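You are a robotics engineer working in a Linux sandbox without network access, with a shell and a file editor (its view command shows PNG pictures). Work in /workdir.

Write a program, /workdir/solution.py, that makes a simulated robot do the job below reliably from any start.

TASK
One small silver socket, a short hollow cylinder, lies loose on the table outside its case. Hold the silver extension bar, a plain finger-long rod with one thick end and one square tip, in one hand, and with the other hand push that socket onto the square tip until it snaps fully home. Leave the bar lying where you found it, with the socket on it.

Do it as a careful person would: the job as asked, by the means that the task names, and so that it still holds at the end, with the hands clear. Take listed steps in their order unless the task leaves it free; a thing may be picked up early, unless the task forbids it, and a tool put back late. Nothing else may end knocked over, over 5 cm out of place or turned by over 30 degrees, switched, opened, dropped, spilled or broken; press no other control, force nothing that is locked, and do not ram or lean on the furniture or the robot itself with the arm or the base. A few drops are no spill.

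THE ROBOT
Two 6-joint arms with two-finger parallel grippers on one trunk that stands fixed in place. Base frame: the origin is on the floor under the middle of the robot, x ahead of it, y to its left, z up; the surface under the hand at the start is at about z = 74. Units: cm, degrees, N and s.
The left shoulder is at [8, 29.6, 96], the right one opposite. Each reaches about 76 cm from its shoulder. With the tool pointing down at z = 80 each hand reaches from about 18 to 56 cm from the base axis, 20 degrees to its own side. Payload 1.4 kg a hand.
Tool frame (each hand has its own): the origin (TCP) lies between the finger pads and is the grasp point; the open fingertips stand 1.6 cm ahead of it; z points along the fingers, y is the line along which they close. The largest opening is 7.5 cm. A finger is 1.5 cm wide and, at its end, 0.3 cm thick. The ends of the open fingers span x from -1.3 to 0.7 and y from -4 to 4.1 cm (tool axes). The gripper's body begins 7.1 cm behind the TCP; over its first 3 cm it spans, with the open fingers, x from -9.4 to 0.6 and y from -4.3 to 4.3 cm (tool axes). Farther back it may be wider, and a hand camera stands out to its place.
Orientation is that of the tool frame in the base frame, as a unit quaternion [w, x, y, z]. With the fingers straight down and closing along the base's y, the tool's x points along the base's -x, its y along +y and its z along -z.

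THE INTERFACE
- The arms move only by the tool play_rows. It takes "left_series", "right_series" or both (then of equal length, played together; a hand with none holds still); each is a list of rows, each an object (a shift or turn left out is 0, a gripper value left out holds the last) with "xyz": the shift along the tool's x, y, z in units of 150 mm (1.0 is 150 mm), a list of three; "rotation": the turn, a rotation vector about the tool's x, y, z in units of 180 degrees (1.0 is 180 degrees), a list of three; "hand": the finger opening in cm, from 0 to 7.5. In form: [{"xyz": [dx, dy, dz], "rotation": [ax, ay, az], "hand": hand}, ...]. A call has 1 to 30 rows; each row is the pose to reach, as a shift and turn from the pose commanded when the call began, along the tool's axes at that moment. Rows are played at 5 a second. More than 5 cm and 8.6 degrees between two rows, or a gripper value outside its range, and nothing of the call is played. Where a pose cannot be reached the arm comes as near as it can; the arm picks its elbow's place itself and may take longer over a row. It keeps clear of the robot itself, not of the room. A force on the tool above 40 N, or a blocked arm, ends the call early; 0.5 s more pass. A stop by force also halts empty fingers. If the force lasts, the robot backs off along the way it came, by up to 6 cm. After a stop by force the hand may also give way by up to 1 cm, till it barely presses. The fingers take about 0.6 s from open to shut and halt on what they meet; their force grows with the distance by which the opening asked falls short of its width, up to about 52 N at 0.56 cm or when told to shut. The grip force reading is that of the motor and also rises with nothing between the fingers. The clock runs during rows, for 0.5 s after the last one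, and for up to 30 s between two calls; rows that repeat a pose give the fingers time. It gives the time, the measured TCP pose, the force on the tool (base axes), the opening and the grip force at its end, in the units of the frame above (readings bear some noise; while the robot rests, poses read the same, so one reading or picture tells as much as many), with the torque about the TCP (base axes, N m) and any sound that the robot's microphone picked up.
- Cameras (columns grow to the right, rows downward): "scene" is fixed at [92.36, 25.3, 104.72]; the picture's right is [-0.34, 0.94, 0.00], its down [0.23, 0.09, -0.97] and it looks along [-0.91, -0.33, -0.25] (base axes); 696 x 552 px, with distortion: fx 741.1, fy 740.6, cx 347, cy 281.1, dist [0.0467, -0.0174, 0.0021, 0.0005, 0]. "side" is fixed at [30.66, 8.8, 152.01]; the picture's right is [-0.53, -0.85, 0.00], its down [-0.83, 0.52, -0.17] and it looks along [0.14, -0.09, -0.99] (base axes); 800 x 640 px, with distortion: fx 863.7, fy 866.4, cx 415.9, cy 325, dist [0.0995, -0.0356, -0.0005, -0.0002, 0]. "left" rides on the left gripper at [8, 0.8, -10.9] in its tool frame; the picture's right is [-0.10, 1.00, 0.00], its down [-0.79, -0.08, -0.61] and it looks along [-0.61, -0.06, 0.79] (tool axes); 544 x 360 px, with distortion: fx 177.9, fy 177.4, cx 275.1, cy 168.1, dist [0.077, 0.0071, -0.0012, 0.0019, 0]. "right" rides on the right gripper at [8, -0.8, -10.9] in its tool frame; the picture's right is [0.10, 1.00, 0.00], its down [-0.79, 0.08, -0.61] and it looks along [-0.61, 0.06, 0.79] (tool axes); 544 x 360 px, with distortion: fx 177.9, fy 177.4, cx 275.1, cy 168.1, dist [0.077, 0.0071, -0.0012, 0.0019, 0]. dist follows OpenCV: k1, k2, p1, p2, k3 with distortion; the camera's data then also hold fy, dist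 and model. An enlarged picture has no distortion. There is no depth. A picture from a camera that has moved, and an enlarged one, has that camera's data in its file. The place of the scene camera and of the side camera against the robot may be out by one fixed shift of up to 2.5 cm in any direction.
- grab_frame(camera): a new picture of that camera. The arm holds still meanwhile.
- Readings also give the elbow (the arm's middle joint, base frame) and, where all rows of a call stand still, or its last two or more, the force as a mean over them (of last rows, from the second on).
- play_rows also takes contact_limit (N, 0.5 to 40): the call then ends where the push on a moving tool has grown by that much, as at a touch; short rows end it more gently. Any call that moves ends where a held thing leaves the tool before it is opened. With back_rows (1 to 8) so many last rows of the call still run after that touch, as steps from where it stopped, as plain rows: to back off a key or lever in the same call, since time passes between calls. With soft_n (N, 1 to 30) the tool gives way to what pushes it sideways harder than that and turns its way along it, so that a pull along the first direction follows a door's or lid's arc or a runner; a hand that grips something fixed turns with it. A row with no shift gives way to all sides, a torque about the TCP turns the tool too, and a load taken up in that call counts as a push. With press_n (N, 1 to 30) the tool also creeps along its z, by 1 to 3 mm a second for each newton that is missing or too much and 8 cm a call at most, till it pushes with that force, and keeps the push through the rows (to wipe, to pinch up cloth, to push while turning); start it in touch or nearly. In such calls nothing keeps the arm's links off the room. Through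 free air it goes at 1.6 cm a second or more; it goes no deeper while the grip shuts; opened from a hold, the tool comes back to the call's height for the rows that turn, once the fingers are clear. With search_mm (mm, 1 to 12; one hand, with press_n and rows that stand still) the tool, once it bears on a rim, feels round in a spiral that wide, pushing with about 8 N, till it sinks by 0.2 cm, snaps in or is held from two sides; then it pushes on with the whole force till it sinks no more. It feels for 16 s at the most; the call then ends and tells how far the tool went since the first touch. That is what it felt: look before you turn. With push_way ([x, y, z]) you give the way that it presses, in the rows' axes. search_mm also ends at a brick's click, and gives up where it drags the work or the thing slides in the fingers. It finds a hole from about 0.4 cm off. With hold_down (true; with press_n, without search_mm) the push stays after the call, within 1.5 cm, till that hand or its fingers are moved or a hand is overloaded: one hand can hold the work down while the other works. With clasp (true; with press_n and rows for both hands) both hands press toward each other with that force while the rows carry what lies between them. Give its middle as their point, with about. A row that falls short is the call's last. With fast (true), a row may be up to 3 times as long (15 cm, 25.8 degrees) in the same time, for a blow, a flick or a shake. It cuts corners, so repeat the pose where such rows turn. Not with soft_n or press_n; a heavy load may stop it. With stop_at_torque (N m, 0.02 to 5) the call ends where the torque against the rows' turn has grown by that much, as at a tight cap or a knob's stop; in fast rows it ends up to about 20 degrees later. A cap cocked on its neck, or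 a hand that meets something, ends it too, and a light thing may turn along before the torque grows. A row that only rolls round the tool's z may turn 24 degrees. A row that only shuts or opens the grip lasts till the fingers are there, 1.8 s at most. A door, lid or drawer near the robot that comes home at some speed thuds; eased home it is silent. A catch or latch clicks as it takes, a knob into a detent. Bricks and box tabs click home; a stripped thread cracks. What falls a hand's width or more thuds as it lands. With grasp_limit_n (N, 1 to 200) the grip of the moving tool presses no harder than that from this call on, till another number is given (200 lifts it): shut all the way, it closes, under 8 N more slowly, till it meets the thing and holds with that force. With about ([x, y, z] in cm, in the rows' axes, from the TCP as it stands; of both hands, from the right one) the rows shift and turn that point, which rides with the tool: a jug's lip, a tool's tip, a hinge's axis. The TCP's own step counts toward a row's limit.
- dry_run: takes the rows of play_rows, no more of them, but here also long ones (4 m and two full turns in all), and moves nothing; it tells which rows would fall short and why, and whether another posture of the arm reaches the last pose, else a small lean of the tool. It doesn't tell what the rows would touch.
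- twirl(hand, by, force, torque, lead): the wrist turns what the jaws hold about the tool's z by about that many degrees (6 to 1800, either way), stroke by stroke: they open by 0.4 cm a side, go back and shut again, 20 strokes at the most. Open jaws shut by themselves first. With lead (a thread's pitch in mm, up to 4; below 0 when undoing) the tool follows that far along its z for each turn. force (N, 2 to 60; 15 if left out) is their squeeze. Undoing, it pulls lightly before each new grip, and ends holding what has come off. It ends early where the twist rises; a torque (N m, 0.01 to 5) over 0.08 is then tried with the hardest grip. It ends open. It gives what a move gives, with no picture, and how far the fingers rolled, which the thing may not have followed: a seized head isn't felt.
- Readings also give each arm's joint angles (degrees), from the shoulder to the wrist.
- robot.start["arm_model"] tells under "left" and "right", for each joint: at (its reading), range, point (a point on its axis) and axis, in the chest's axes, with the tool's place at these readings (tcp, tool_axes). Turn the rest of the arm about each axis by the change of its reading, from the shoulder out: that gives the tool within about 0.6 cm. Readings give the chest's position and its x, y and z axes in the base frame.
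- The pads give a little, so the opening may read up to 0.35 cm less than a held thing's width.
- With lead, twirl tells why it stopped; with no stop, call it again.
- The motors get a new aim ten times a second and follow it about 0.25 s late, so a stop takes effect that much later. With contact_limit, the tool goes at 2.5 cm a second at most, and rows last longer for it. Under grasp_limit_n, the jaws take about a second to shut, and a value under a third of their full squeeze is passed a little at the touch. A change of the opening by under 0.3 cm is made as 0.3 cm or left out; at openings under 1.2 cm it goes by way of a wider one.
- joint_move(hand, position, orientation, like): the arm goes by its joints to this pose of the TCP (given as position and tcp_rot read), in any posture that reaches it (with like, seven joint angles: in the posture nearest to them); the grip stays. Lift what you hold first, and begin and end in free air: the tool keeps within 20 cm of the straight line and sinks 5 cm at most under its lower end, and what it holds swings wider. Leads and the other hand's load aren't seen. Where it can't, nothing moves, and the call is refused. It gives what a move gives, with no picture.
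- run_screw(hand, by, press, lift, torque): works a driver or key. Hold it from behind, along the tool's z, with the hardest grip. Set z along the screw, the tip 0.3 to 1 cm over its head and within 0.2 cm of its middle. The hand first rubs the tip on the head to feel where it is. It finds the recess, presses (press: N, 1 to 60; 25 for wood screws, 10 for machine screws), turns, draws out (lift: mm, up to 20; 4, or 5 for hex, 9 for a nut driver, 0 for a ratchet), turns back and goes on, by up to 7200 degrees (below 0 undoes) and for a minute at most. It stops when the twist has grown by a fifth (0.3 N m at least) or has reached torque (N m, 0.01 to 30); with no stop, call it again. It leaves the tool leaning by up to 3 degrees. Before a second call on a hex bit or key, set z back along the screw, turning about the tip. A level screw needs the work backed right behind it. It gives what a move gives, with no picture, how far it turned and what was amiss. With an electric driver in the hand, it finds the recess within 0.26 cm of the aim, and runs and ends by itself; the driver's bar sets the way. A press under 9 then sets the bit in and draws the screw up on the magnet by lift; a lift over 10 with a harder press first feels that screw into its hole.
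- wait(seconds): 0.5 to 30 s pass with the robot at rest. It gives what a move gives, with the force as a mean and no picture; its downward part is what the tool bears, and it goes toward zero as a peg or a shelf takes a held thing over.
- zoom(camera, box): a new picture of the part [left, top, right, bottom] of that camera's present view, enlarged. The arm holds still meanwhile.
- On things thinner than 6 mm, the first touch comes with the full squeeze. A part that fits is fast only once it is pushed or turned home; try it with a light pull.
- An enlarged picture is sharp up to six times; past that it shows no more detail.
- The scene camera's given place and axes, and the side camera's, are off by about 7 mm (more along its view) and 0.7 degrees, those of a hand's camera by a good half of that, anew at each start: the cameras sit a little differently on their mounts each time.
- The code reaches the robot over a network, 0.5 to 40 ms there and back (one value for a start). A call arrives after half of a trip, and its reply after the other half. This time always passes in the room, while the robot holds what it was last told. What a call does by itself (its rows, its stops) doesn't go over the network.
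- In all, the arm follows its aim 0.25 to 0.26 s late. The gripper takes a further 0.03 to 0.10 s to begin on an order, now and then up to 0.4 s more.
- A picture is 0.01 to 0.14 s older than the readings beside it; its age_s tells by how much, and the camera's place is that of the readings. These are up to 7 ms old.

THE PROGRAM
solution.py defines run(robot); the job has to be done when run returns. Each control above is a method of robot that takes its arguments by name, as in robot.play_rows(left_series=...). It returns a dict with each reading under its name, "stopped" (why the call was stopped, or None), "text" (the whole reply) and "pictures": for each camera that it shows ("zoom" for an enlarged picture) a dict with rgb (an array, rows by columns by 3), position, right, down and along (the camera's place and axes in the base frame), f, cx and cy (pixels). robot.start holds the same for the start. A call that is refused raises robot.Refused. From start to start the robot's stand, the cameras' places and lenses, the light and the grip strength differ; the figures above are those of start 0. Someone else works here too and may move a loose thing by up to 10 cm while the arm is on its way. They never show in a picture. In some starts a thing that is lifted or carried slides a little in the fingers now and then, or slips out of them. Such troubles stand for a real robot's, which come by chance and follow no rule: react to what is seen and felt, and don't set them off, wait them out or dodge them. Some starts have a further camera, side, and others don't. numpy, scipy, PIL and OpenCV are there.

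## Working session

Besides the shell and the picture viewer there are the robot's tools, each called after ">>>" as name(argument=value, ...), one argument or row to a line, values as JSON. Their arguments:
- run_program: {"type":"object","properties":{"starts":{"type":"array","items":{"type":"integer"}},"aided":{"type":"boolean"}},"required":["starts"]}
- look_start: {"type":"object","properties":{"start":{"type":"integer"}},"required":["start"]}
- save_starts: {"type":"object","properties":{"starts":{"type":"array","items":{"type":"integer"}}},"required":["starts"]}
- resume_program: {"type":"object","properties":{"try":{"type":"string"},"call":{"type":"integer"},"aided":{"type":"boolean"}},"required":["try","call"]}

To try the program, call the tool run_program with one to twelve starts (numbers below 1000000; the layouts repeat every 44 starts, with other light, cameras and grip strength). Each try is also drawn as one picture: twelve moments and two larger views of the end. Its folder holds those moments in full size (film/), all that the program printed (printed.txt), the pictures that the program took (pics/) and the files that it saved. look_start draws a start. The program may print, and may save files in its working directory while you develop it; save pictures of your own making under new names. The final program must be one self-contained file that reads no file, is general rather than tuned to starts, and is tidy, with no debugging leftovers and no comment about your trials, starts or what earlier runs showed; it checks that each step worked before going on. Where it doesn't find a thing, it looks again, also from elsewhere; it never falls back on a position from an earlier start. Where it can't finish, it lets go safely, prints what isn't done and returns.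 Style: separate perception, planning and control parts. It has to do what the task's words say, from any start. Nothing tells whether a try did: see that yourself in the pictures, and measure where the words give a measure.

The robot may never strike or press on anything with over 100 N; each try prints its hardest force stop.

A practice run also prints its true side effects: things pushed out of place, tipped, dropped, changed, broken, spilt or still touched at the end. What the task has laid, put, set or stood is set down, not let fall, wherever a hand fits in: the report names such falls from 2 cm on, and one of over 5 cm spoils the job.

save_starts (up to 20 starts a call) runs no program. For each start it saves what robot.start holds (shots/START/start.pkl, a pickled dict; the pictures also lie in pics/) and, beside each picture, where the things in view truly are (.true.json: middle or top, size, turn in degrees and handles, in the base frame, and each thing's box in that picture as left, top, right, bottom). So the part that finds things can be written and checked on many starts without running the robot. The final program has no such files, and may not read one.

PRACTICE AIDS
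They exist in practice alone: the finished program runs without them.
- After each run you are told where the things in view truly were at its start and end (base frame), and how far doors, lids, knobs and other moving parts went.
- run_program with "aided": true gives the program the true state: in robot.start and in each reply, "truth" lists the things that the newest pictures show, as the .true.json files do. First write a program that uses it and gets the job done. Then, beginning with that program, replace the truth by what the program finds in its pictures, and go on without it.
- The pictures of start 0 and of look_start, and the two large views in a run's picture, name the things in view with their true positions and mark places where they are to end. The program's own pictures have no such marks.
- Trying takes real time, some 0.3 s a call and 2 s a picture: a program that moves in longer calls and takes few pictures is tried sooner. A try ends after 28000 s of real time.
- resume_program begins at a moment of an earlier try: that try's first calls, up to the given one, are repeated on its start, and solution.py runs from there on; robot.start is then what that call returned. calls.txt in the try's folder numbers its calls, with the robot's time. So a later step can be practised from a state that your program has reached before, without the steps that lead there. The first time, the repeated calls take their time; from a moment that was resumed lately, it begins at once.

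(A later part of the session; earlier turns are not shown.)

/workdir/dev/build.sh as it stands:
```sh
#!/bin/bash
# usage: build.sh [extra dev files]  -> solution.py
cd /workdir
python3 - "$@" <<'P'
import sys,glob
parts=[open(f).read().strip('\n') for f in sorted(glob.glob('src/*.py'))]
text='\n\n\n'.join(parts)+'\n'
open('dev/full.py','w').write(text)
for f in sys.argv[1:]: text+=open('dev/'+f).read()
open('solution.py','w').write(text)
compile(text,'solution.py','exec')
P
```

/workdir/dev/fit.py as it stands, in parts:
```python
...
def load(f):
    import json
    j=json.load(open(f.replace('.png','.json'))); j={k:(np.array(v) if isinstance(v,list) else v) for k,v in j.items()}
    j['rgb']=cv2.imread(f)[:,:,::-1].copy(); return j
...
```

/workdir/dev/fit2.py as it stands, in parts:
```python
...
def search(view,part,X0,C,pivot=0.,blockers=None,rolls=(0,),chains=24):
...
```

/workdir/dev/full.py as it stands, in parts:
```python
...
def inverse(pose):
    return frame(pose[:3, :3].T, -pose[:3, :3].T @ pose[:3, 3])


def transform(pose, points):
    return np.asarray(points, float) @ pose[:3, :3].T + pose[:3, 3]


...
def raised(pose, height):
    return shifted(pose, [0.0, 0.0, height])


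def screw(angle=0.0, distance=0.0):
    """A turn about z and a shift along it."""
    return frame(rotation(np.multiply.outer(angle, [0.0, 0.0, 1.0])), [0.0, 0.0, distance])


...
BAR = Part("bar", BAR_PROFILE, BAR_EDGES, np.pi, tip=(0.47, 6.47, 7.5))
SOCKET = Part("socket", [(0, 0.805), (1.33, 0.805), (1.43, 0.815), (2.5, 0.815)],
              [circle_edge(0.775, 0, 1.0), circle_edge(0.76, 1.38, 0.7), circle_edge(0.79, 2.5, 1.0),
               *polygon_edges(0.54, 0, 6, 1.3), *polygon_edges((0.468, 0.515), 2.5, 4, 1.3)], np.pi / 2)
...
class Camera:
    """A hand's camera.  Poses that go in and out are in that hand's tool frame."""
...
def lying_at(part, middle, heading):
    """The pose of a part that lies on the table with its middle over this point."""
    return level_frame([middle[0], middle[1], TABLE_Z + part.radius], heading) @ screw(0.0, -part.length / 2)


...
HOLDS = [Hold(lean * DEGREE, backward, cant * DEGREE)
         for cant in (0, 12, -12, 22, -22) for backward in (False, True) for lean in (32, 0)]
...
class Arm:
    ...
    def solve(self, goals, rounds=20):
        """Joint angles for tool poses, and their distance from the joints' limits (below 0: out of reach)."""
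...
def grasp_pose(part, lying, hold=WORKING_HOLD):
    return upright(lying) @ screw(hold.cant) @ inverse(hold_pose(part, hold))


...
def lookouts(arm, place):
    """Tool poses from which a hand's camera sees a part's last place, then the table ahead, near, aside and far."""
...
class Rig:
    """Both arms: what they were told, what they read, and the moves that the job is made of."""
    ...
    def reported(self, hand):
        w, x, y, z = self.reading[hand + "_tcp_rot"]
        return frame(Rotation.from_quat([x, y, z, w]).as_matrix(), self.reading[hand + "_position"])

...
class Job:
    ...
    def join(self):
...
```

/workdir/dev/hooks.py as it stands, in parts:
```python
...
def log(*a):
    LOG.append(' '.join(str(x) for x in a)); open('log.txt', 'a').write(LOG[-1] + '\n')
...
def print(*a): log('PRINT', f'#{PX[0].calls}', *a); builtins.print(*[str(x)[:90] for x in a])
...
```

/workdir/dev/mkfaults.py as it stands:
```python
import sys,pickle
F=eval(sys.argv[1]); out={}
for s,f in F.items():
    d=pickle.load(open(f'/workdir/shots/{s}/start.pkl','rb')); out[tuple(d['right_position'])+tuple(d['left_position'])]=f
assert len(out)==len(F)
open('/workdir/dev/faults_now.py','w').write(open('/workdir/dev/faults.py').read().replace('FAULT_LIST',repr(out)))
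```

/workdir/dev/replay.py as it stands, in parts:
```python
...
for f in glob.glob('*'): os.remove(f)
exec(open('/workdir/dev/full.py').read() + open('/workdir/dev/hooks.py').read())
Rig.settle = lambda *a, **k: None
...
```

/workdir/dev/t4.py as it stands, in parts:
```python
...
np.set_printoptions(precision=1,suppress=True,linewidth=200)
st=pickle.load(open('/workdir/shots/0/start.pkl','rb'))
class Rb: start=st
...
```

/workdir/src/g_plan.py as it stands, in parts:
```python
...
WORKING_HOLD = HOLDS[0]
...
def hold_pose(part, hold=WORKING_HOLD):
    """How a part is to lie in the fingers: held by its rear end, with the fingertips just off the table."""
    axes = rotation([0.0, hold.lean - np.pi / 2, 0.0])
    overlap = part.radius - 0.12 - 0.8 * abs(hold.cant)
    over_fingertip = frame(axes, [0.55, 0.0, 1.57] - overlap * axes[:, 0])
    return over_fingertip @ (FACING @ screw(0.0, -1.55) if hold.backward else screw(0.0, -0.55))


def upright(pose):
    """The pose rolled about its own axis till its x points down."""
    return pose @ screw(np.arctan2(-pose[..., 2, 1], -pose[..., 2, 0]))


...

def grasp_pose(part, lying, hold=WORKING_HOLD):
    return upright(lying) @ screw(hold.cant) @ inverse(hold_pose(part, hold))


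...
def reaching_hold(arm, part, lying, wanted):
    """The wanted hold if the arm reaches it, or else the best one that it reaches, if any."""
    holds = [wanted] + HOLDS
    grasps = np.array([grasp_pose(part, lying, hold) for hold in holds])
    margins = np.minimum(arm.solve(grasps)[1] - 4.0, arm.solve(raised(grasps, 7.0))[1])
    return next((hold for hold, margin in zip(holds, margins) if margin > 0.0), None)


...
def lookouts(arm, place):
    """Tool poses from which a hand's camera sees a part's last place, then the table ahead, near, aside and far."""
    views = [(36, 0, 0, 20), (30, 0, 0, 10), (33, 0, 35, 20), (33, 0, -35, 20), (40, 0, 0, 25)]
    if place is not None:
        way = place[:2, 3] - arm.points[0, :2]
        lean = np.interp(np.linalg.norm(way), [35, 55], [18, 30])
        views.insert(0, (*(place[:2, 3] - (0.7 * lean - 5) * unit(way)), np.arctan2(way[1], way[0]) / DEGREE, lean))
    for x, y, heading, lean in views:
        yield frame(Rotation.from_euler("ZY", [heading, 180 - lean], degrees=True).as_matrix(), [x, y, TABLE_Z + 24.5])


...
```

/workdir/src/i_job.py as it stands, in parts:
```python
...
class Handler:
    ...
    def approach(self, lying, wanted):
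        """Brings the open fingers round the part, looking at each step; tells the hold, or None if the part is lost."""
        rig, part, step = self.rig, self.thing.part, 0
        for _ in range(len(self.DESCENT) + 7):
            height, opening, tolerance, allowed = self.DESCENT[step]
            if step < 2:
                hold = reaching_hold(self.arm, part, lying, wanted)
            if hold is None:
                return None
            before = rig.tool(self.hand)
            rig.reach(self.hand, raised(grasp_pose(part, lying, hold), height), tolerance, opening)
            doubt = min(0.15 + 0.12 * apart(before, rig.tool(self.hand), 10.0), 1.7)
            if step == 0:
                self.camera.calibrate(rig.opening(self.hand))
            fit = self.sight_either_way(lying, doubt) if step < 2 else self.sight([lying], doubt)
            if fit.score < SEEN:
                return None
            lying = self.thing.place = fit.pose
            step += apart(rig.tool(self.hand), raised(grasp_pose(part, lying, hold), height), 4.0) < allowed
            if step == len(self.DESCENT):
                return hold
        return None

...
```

View /tmp/a.png

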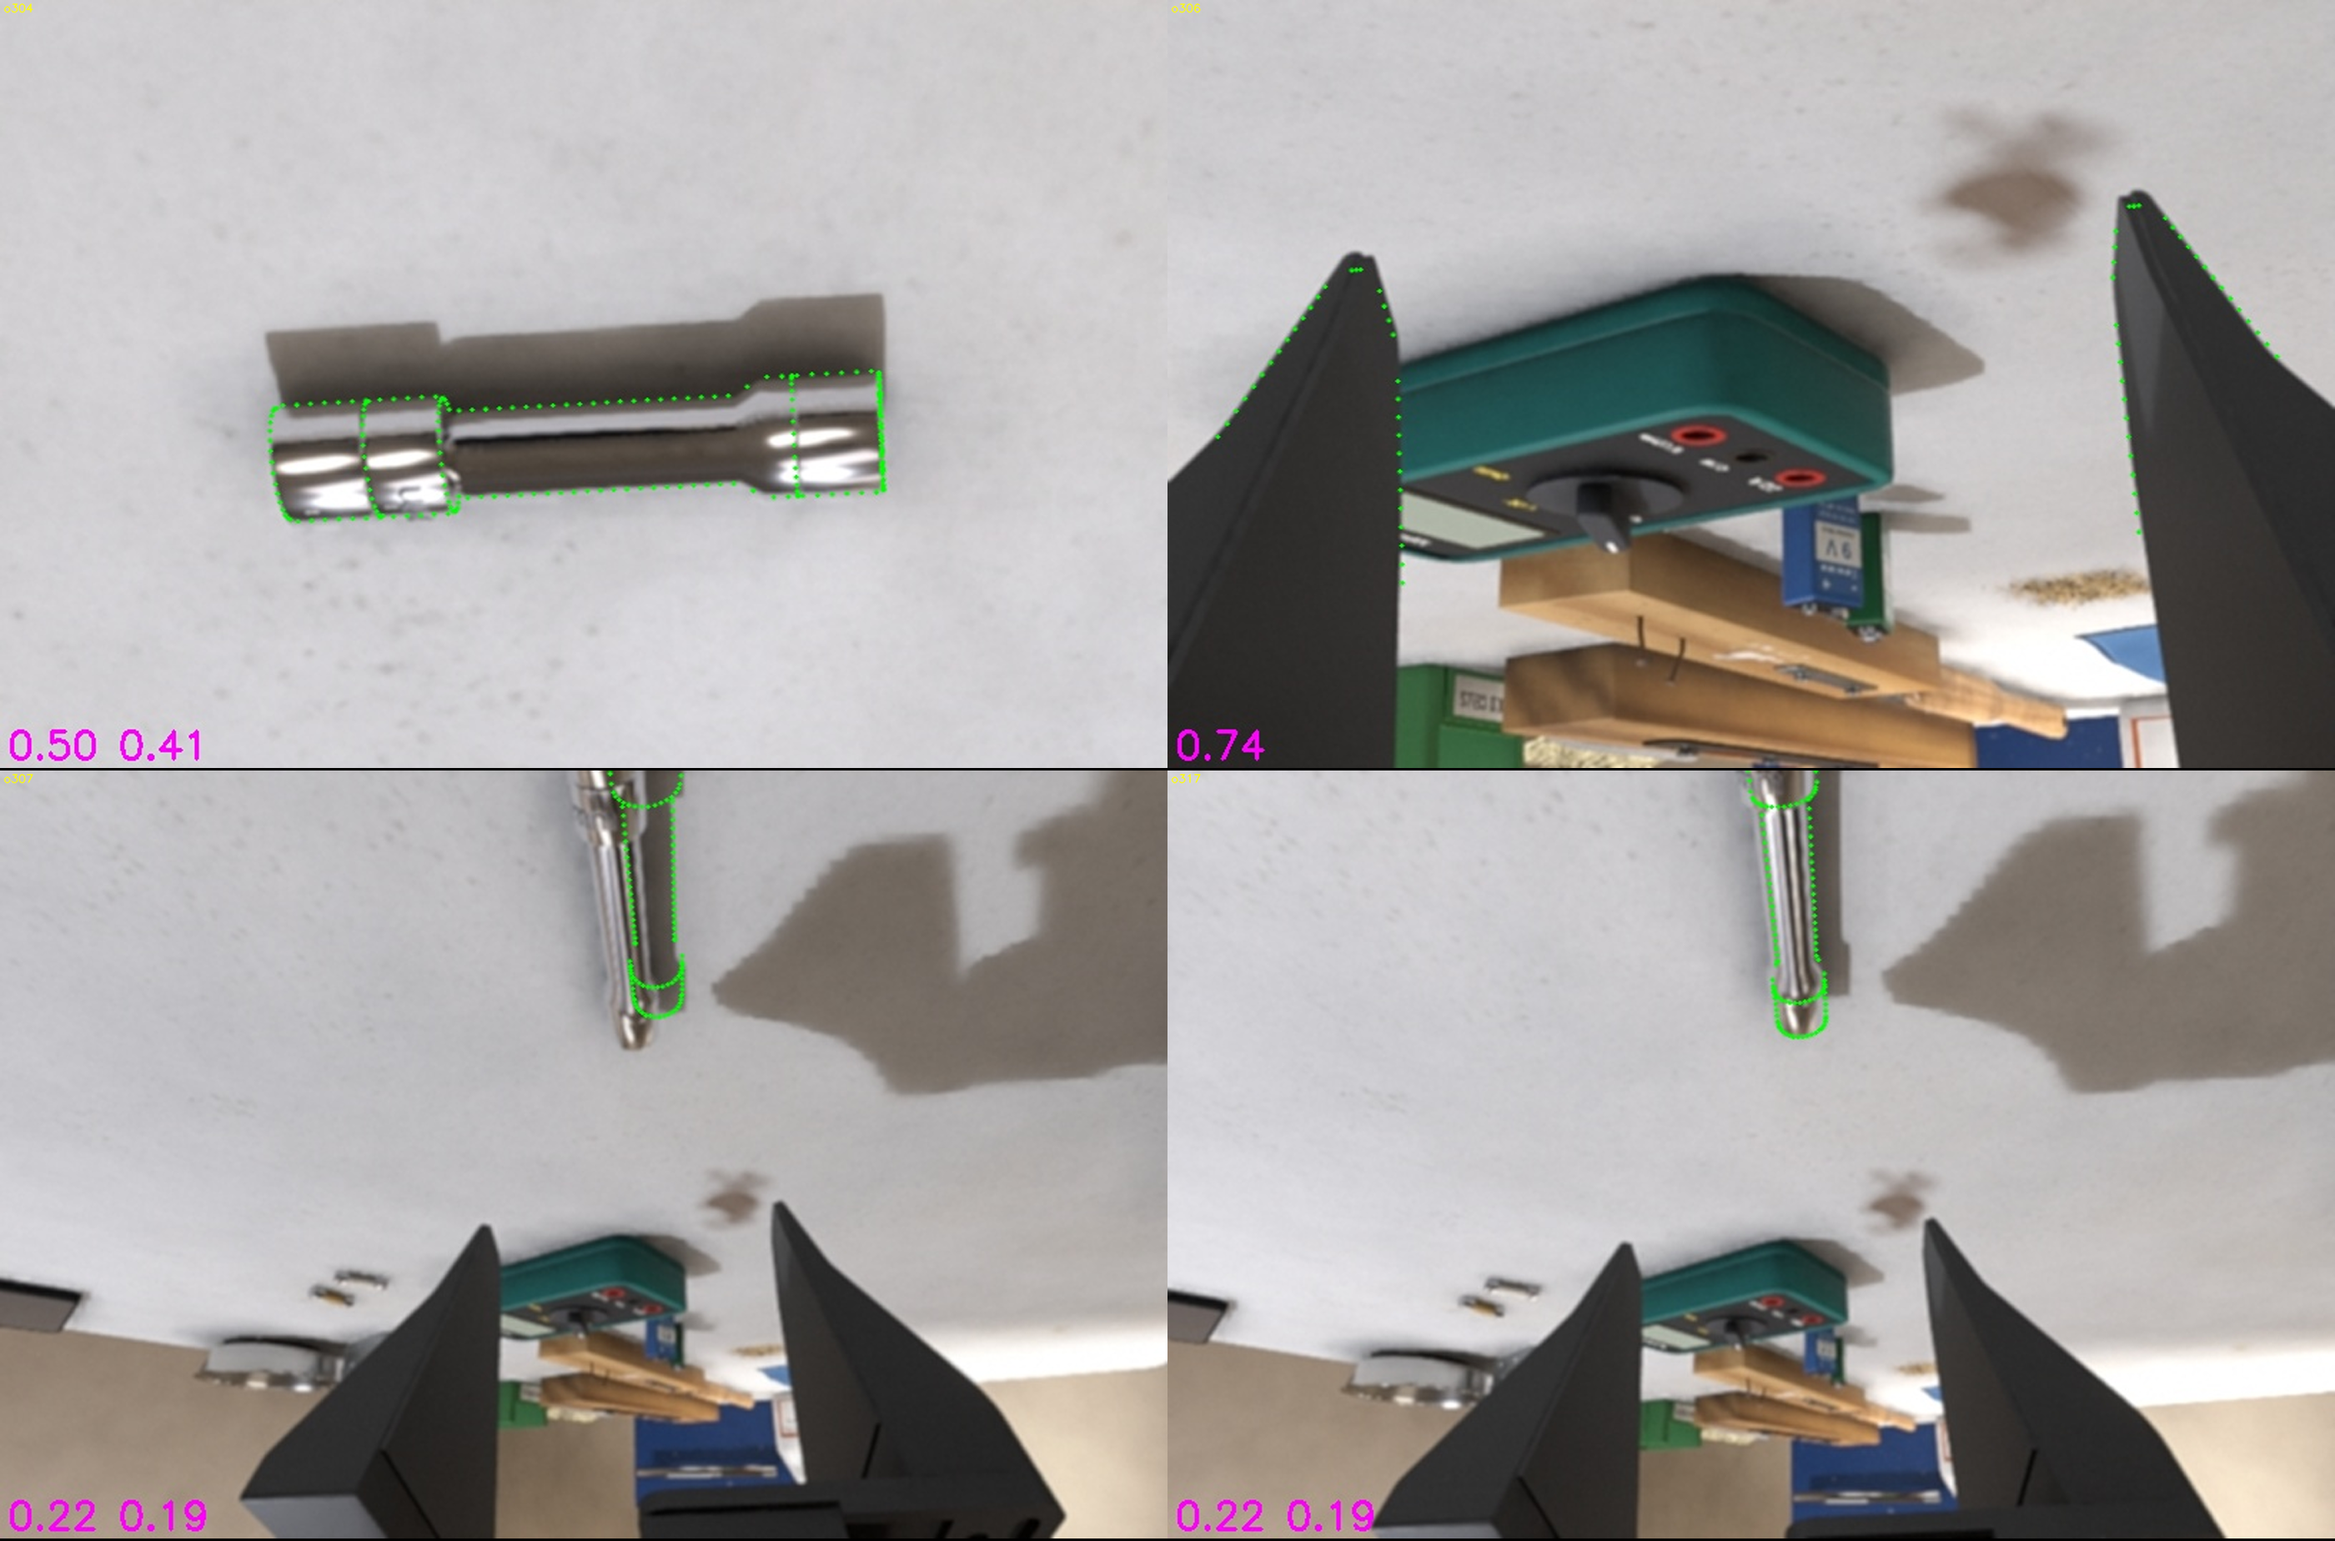

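```bash
cd /workdir; cat > dev/cover.py <<'E'
import pickle, sys
exec(open('/workdir/dev/full.py').read())
start = pickle.load(open('/workdir/shots/0/start.pkl','rb'))
class R: pass
robot = R(); robot.start = start
rig = Rig(robot)
for hand, part in (('left', BAR), ('right', SOCKET)):
    cam = Camera(robot, hand, rig.reported(hand)); arm = rig.arms[hand]
    xs, ys = np.arange(64, 14, -3), np.arange(48, -49, -3)
    X, Y = np.meshgrid(xs, ys, indexing='ij')
    P = np.dstack([X, Y, np.full(X.shape, 74.8)])
    cover = np.full(X.shape, ' ')
    L = list(lookouts(arm, None))
    print(hand, 'margins', [round(float(arm.solve(l)[1]),1) for l in L])
    for k, l in reversed(list(enumerate(L))):
        p = transform(inverse(l @ cam.mount), P); px = p[..., :2] / p[..., 2:] * cam.matrix[0, 0] + cam.matrix[:2, 2]
        half = cam.size / 2 / 2.5; mid = np.clip([cam.matrix[0, 2], 0], half, cam.size - half)
        ok = (np.abs(px - mid) < half - 12).all(-1) & (p[..., 2] > 0)
        cover[ok] = str(k)
    reach = np.zeros(X.shape, int)
    for i in range(X.shape[0]):
        for j in range(X.shape[1]):
            lying = np.array([lying_at(part, P[i, j], h) for h in np.arange(4) * np.pi / 2])
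            m = np.max([arm.solve(grasp_pose(part, lying, hold), 14)[1] for hold in HOLDS[:4]], 0)
            reach[i, j] = (m > 4).sum()
    print('   ', ''.join(f'{abs(y)//10}' for y in ys), '  ', ''.join(f'{abs(y)//10}' for y in ys))
    for i, x in enumerate(xs): print(f'{x:3d}', ''.join(cover[i]), ' |', ''.join(str(r) if r else '.' for r in reach[i]))
E
time python3 dev/cover.py; python3 - <<'E'
import json
t=json.load(open('/workdir/shots/0/pics/000_side.true.json')) if False else None
import glob
for s in (0,1,2,3):
    seen={}
    for f in glob.glob(f'/workdir/shots/{s}/**/*.true.json',recursive=True):
        d=json.load(open(f)); d=d if isinstance(d,list) else d.get('things',d)
        for t in d: seen[t['name']]=t.get('centre') or t.get('top')
    print(s,{k:v[:2] for k,v in seen.items() if v and v[0]<62 and abs(v[1])<45})
E
```

```text
left margins [15.6, 8.9, 2.1, 25.0, 19.2]
    444333322211100000001112223333444    444333322211100000001112223333444
 64          444444344444              | 1222222222221111.................
 61          4444433344244444          | 22222222222222111................
 58          000000332224444           | 444444444444433211...............
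 55          000000000000004           | 4444444444444444321..............
 52           00000000000000           | 44444444444444444432.............
 49           00000000000000           | 444444444444444444432............
 46          20000000000000            | 4444444444444444444442...........
 43         221000000000000            | 44444444444444444444431..........
 40       2222100000000000113          | 444444444444444444444431.........
 37        2221000000000011333         | 4444444444444444444444311........
 34         2221111100000113333        | 44444444444444444444444311.......
 31          2211111111111333          | 44444444444444444444444321.......
 28            11111111111             | 444444444444444444444444211......
 25             211111111              | 444444444444444444444444211......
 22                                    | 4444444444444444444444442211.....
 19                                    | 4444444444444444444444442211.....
 16                                    | 4444421244444444444444442211.....
right margins [15.6, 8.9, 25.0, 2.1, 19.2]
    444333322211100000001112223333444    444333322211100000001112223333444
 64             444442444444           | ...................22222222222222
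 61         4444434422244444           | .................2222222222222222
 58          444433222000000           | ................22244444444444444
 55          400000000000000           | ..............1244444444444444444
 52          00000000000000            | .............14444444444444444444
 49          00000000000000            | .............44444444444444444444
 46           0000000000000            | ...........1444444444444444444444
 43           000000000000133          | ..........14444444444444444444444
 40          110000000000013333        | .........124444444444444444444444
 37        2221100000000001333         | .........244444444444444444444444
 34       2222110000011111333          | ........2244444444444444444444444
 31         2221111111111133           | ........2444444444444444444444444
 28            11111111111             | .......22444444444444444444444444
 25             111111113              | .......22444444444444444444444444
 22                                    | ......222444444444444444444444444
 19                                    | ......222444444444444444444444444
 16                                    | ......222444444444444444432344444
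0 {'extension bar': [48.0, 1.2], '10 mm socket': [44.7, -5.0], '2.1 mm hex key': [54.8, -19.6], 'multimeter dial': [58.6, 31.0], '2.2 mm hex key': [56.6, -17.0], '3 mm hex key': [56.7, -15.9], '2.5 mm hex key': [56.7, -16.5], '2 mm hex key': [56.7, -17.2], '1.5 mm hex key': [56.8, -17.6], '1.3 mm hex key': [56.8, -17.9], '4 mm hex key': [55.8, -19.0], 'hex key holder': [58.0, -15.3], '4.5 mm hex key': [57.7, -16.6], '5 mm hex key': [57.8, -15.9], '3.5 mm hex key': [57.8, -17.8], '6 mm hex key': [57.8, -15.0]}
1 {'extension bar': [53.0, 6.2], '10 mm socket': [49.7, 0.0], '2.1 mm hex key': [59.8, -14.6], 'wall switch toggle': [52.3, -31.4], '3 mm hex key': [61.7, -10.9], '2.2 mm hex key': [61.6, -12.0], '2.5 mm hex key': [61.7, -11.5], '2 mm hex key': [61.7, -12.2], '1.5 mm hex key': [61.8, -12.6], '1.3 mm hex key': [61.8, -12.9], '4 mm hex key': [60.8, -14.0], 'wall switch': [53.7, -32.1]}
2 {'extension bar': [53.0, -3.8], '10 mm socket': [49.7, -10.0], '2.1 mm hex key': [59.8, -24.6], '3 mm hex key': [61.7, -20.9], '2.5 mm hex key': [61.7, -21.5], '2.2 mm hex key': [61.6, -22.0], '2 mm hex key': [61.7, -22.2], '1.5 mm hex key': [61.8, -22.6], '1.3 mm hex key': [61.8, -22.9], '4 mm hex key': [60.8, -24.0], 'wall switch': [53.7, -42.1]}
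3 {'extension bar': [53.0, 1.2], '10 mm socket': [49.7, -5.0], '2.1 mm hex key': [59.8, -19.6], '2.2 mm hex key': [61.6, -17.0], '2 mm hex key': [61.7, -17.2], '2.5 mm hex key': [61.7, -16.5], '3 mm hex key': [61.7, -15.9], '1.5 mm hex key': [61.8, -17.6], '1.3 mm hex key': [61.8, -17.9], 'wall switch': [53.7, -37.1], '4 mm hex key': [60.8, -19.0], 'red test probe': [54.1, -38.8]}
real	0m16.079s
user	0m15.837s
sys	0m0.106s
```

```bash
cd /workdir; python3 - <<'E'
import pickle,glob,re
t=pickle.load(open('runs/032_start36/trace.pkl','rb'))
for n,r in t:
    if 97<=n<=105: print(n,r['clock'],r['left_position'],r['left_width'],r['right_position'],r['stopped'])
for f in sorted(glob.glob('runs/03[012]_*/log.txt')):
    L=open(f).read().split('\n')
    tr=dict(pickle.load(open(f.replace('log.txt','trace.pkl'),'rb')))
    for i,l in enumerate(L):
        m=re.match(r'#(\d+) t=\S+ stopped in row (\d+) \((\w+) hand\): the held thing left',l)
        if m:
            n=int(m.group(1)); prev=max(k for k in tr if k<n)
            before=[x for x in L[:i] if x.startswith('  truth') and "'ext'" in x][-1:]; after=[x for x in L[i:] if x.startswith('  truth') and "'ext'" in x][:1]
            g=lambda x: re.search(r"'ext', (\[.*?\], [-\d.]+)",x[0]).group(1) if x else None
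            print(f[5:16],n,'row',m.group(2),tr[prev][m.group(3)+'_position'],'->',tr[n][m.group(3)+'_position'],'| bar',g(before),'->',g(after))
E
```

```text
97 118.3 [38.28, 9.27, 79.14] 1.6 [41.26, 1.65, 78.97] None
98 119.4 [39.37, 7.69, 79.69] 3.0 [39.35, 4.06, 79.59] None
99 120.9 [39.16, 7.45, 80.16] 1.1 [39.5, 3.93, 79.55] None
100 122.9 [40.36, 6.4, 80.68] 1.1 [41.14, 2.29, 79.97] None
103 126.0 [40.86, 7.09, 81.05] 0.0 [37.41, -14.75, 79.4] stopped in row 9 (left hand): the held thing left the tool; the commanded pose is now the measured one
105 128.3 [40.86, 7.09, 81.05] 0.0 [34.05, -25.72, 79.61] None
031_start26 40 row 6 [53.69, -2.0, 76.87] -> [53.12, -1.64, 79.67] | bar [53.0, -3.8, 74.7], 0.0 -> [52.3, -3.2, 74.7], -1.0
031_start26 93 row 6 [52.77, -1.25, 76.8] -> [51.92, -0.77, 79.02] | bar [52.3, -3.2, 74.7], -1.0 -> [51.7, -2.4, 74.7], -1.0
031_start30 41 row 4 [51.6, 1.16, 76.62] -> [48.79, 5.15, 77.97] | bar [51.9, -2.9, 75.1], 2.0 -> [51.3, -2.4, 74.7], 0.0
031_start33 36 row 6 [52.99, 9.5, 75.7] -> [52.79, 9.67, 78.37] | bar [53.0, 6.2, 74.7], 0.0 -> [52.3, 6.6, 74.7], -7.0
031_start34 223 row 6 [34.26, 6.29, 75.83] -> [33.48, 6.65, 77.96] | bar [37.7, 8.1, 74.8], 110.0 -> [36.3, 8.7, 74.8], 111.0
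032_start36 103 row 9 [40.36, 6.4, 80.68] -> [40.86, 7.09, 81.05] | bar [38.3, 7.7, 79.3], 21.0 -> [23.9, 19.1, 74.7], 69.0
032_start37 113 row 4 [40.17, 6.39, 81.58] -> [41.56, 5.36, 81.6] | bar [41.0, 6.0, 79.6], 12.0 -> [38.6, 12.5, 79.2], 26.0
032_start38 50 row 7 [53.1, -1.71, 76.39] -> [52.98, -1.48, 79.57] | bar [53.0, -3.8, 74.7], 0.0 -> [52.7, -3.4, 74.7], -1.0
032_start39 44 row 9 [53.13, 4.33, 79.6] -> [43.62, 15.01, 79.96] | bar [52.8, 1.4, 78.5], 0.0 -> [45.2, 11.1, 74.7], -132.0
032_start39 88 row 6 [43.15, 13.2, 75.54] -> [42.89, 13.36, 79.07] | bar [45.2, 11.1, 74.7], -132.0 -> [44.7, 11.8, 74.7], -131.0
032_start39 125 row 6 [42.64, 13.87, 75.55] -> [42.34, 13.97, 78.97] | bar [44.7, 11.8, 74.7], -131.0 -> [44.0, 12.3, 74.7], -133.0
032_start39 192 row 9 [41.52, 14.68, 78.78] -> [34.39, 25.95, 79.52] | bar [43.6, 12.6, 77.9], -133.0 -> [35.7, 23.6, 74.7], -147.0
032_start39 348 row 3 [30.91, 12.55, 78.93] -> [31.58, 11.89, 79.63] | bar [33.0, 9.4, 74.8], 122.0 -> [32.6, 10.3, 74.8], -145.0
032_start43 348 row 6 [34.65, 5.84, 79.92] -> [39.15, 5.5, 80.32] | bar [37.5, 7.0, 78.7], 110.0 -> [38.8, 6.2, 74.8], 102.0
```

```bash
cd /workdir; for s in 39 40; do grep "truth" runs/032_start$s/log.txt | sed -n '1p;$p' | cut -c1-150; done
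```

```text
  truth #3 t=6.0 [('ext', [53.0, 1.2, 74.7], 0.0, 92), ('10 ', [49.7, -5.0, 74.8], -90.0, 90)]
  truth #407 t=496.8 [('ext', [53.6, 0.9, 74.8], 180.0, 90), ('10 ', [53.5, -3.0, 74.8], 1.0, 88)]
  truth #3 t=5.5 [('ext', [53.0, -3.8, 74.7], 0.0, 92), ('10 ', [49.7, -10.0, 74.8], -90.0, 90)]
  truth #212 t=267.9 [('ext', [53.6, -3.7, 74.8], -175.0, 90), ('10 ', [53.6, -7.6, 74.8], 54.0, 90)]
```

```bash
cd /workdir; python3 - <<'E'
import re
def sub(f,a,b):
    s=open(f).read(); assert s.count(a)==1,(f,a,s.count(a)); open(f,'w').write(s.replace(a,b))
g='src/g_plan.py'; i='src/i_job.py'
sub(g,'''def grasp_pose(part, lying, hold=WORKING_HOLD):
    return upright(lying) @ screw(hold.cant) @ inverse(hold_pose(part, hold))
''','''def grasp_pose(part, lying, hold=WORKING_HOLD, height=0.0):
    """The tool pose for a grasp, or above it.  A backward hold comes in along the fingers, to keep the part in view."""
    grasp = upright(lying) @ screw(hold.cant) @ inverse(hold_pose(part, hold))
    return grasp @ screw(0.0, -height) if hold.backward else raised(grasp, height)
''')
sub(g,'''    grasps = np.array([grasp_pose(part, lying, hold) for hold in holds])
    margins = np.minimum(arm.solve(grasps)[1] - 4.0, arm.solve(raised(grasps, 7.0))[1])
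''','''    low, high = (np.array([grasp_pose(part, lying, hold, height) for hold in holds]) for height in (0.0, 7.0))
    margins = np.minimum(arm.solve(low)[1] - 4.0, arm.solve(high)[1])
''')
sub(g,'''    views = [(36, 0, 0, 20), (30, 0, 0, 10), (33, 0, 35, 20), (33, 0, -35, 20), (40, 0, 0, 25)]
''','''    side = np.sign(arm.points[0, 1])
    views = [(36, 0, 0, 20), (28, 0, 0, 0), (28, 24 * side, 0, 0), (33, 0, 35, 20), (33, 0, -35, 20), (40, 0, 0, 25)]
''')
sub(i,'raised(grasp_pose(part, lying, hold), height), tolerance','grasp_pose(part, lying, hold, height), tolerance')
sub(i,'raised(grasp_pose(part, lying, hold), height), 4.0)','grasp_pose(part, lying, hold, height), 4.0)')
E
dev/build.sh; python3 dev/cover.py
```

```text
left margins [15.6, 1.6, 9.4, 2.1, 25.0, 19.2]
    444333322211100000001112223333444    444333322211100000001112223333444
 64          555555455555              | 1222222222221111.................
 61          5555544455355555          | 22222222222222111................
 58          000000443335555           | 444444444444433211...............
 55          000000000000005           | 4444444444444444321..............
 52           00000000000000           | 44444444444444444432.............
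 49           00000000000000           | 444444444444444444432............
 46          30000000000000            | 4444444444444444444442...........
 43         333000000000000            | 44444444444444444444431..........
 40       3333300000000000444          | 444444444444444444444431.........
 37   222222231000000000044444         | 4444444444444444444444311........
 34   2222222211111100000114444        | 44444444444444444444444311.......
 31    2222222211111111111144          | 44444444444444444444444321.......
 28    22222222111111111111            | 444444444444444444444444211......
 25    2222222211111111111             | 444444444444444444444444211......
 22    2222222211111111111             | 4444444444444444444444442211.....
 19     22222222111111111              | 4444444444444444444444442211.....
 16                                    | 4444421244444444444444442211.....
right margins [15.6, 1.6, 9.4, 25.0, 2.1, 19.2]
    444333322211100000001112223333444    444333322211100000001112223333444
 64             555553555555           | ...................22222222222222
 61         5555545533355555           | .................2222222222222222
 58          555544333000000           | ................22244444444444444
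 55          500000000000000           | ..............1244444444444444444
 52          00000000000000            | .............14444444444444444444
 49          00000000000000            | .............44444444444444444444
 46           0000000000000            | ...........1444444444444444444444
 43           000000000000444          | ..........14444444444444444444444
 40          330000000000044444        | .........124444444444444444444444
 37        333330000000000142222222    | .........244444444444444444444444
 34       3333110000011111122222222    | ........2244444444444444444444444
 31         3311111111111122222222     | ........2444444444444444444444444
 28           11111111111122222222     | .......22444444444444444444444444
 25            1111111111122222222     | .......22444444444444444444444444
 22            1111111111122222222     | ......222444444444444444444444444
 19             11111111122222222      | ......222444444444444444444444444
 16                                    | ......222444444444444444432344444
```

```bash
cd /workdir; python3 - <<'E'
import json,glob
for s in list(range(0,13))+[36,41,44,45,46,47]:
    seen={}
    for f in glob.glob(f'/workdir/shots/{s}/**/*.true.json',recursive=True):
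        d=json.load(open(f)); d=d if isinstance(d,list) else d.get('things',d)
        for t in d: seen[t['name']]=t.get('centre') or t.get('top')
    print(s,seen['extension bar'][:2],seen['10 mm socket'][:2])
E
```

```text
0 [48.0, 1.2] [44.7, -5.0]
1 [53.0, 6.2] [49.7, 0.0]
2 [53.0, -3.8] [49.7, -10.0]
3 [53.0, 1.2] [49.7, -5.0]
4 [48.0, 1.2] [44.7, -5.0]
5 [53.0, 6.2] [49.7, 0.0]
6 [53.0, -3.8] [49.7, -10.0]
7 [53.0, 1.2] [49.7, -5.0]
8 [48.0, 1.2] [44.7, -5.0]
9 [53.0, 6.2] [49.7, 0.0]
10 [53.0, -3.8] [49.7, -10.0]
11 [53.0, 1.3] [49.7, -5.0]
12 [48.0, 1.2] [44.7, -5.0]
36 [48.0, 1.2] [44.7, -5.0]
41 [53.0, 1.2] [49.7, -5.0]
44 [48.0, 1.2] [44.7, -5.0]
45 [53.0, 6.3] [49.7, 0.0]
46 [53.0, -3.8] [49.7, -10.0]
47 [53.0, 1.2] [49.7, -5.0]
```

```bash
cd /workdir; python3 dev/mkfaults.py "{44:('bar',(44,8),90), 36:'bar at engage', 45:('bar',(46,12),170), 46:('bar',(56,4),45), 47:('socket',(42,-10),180), 41:('socket',(45,-9),90), 5:('socket',(54,-6),0), 6:('bar',(26,20),-30), 7:('socket',(27,-22),120), 8:('bar',(53,-2),-135)}" && dev/build.sh hooks.py faults_now.py
```

```text
(no output)
```

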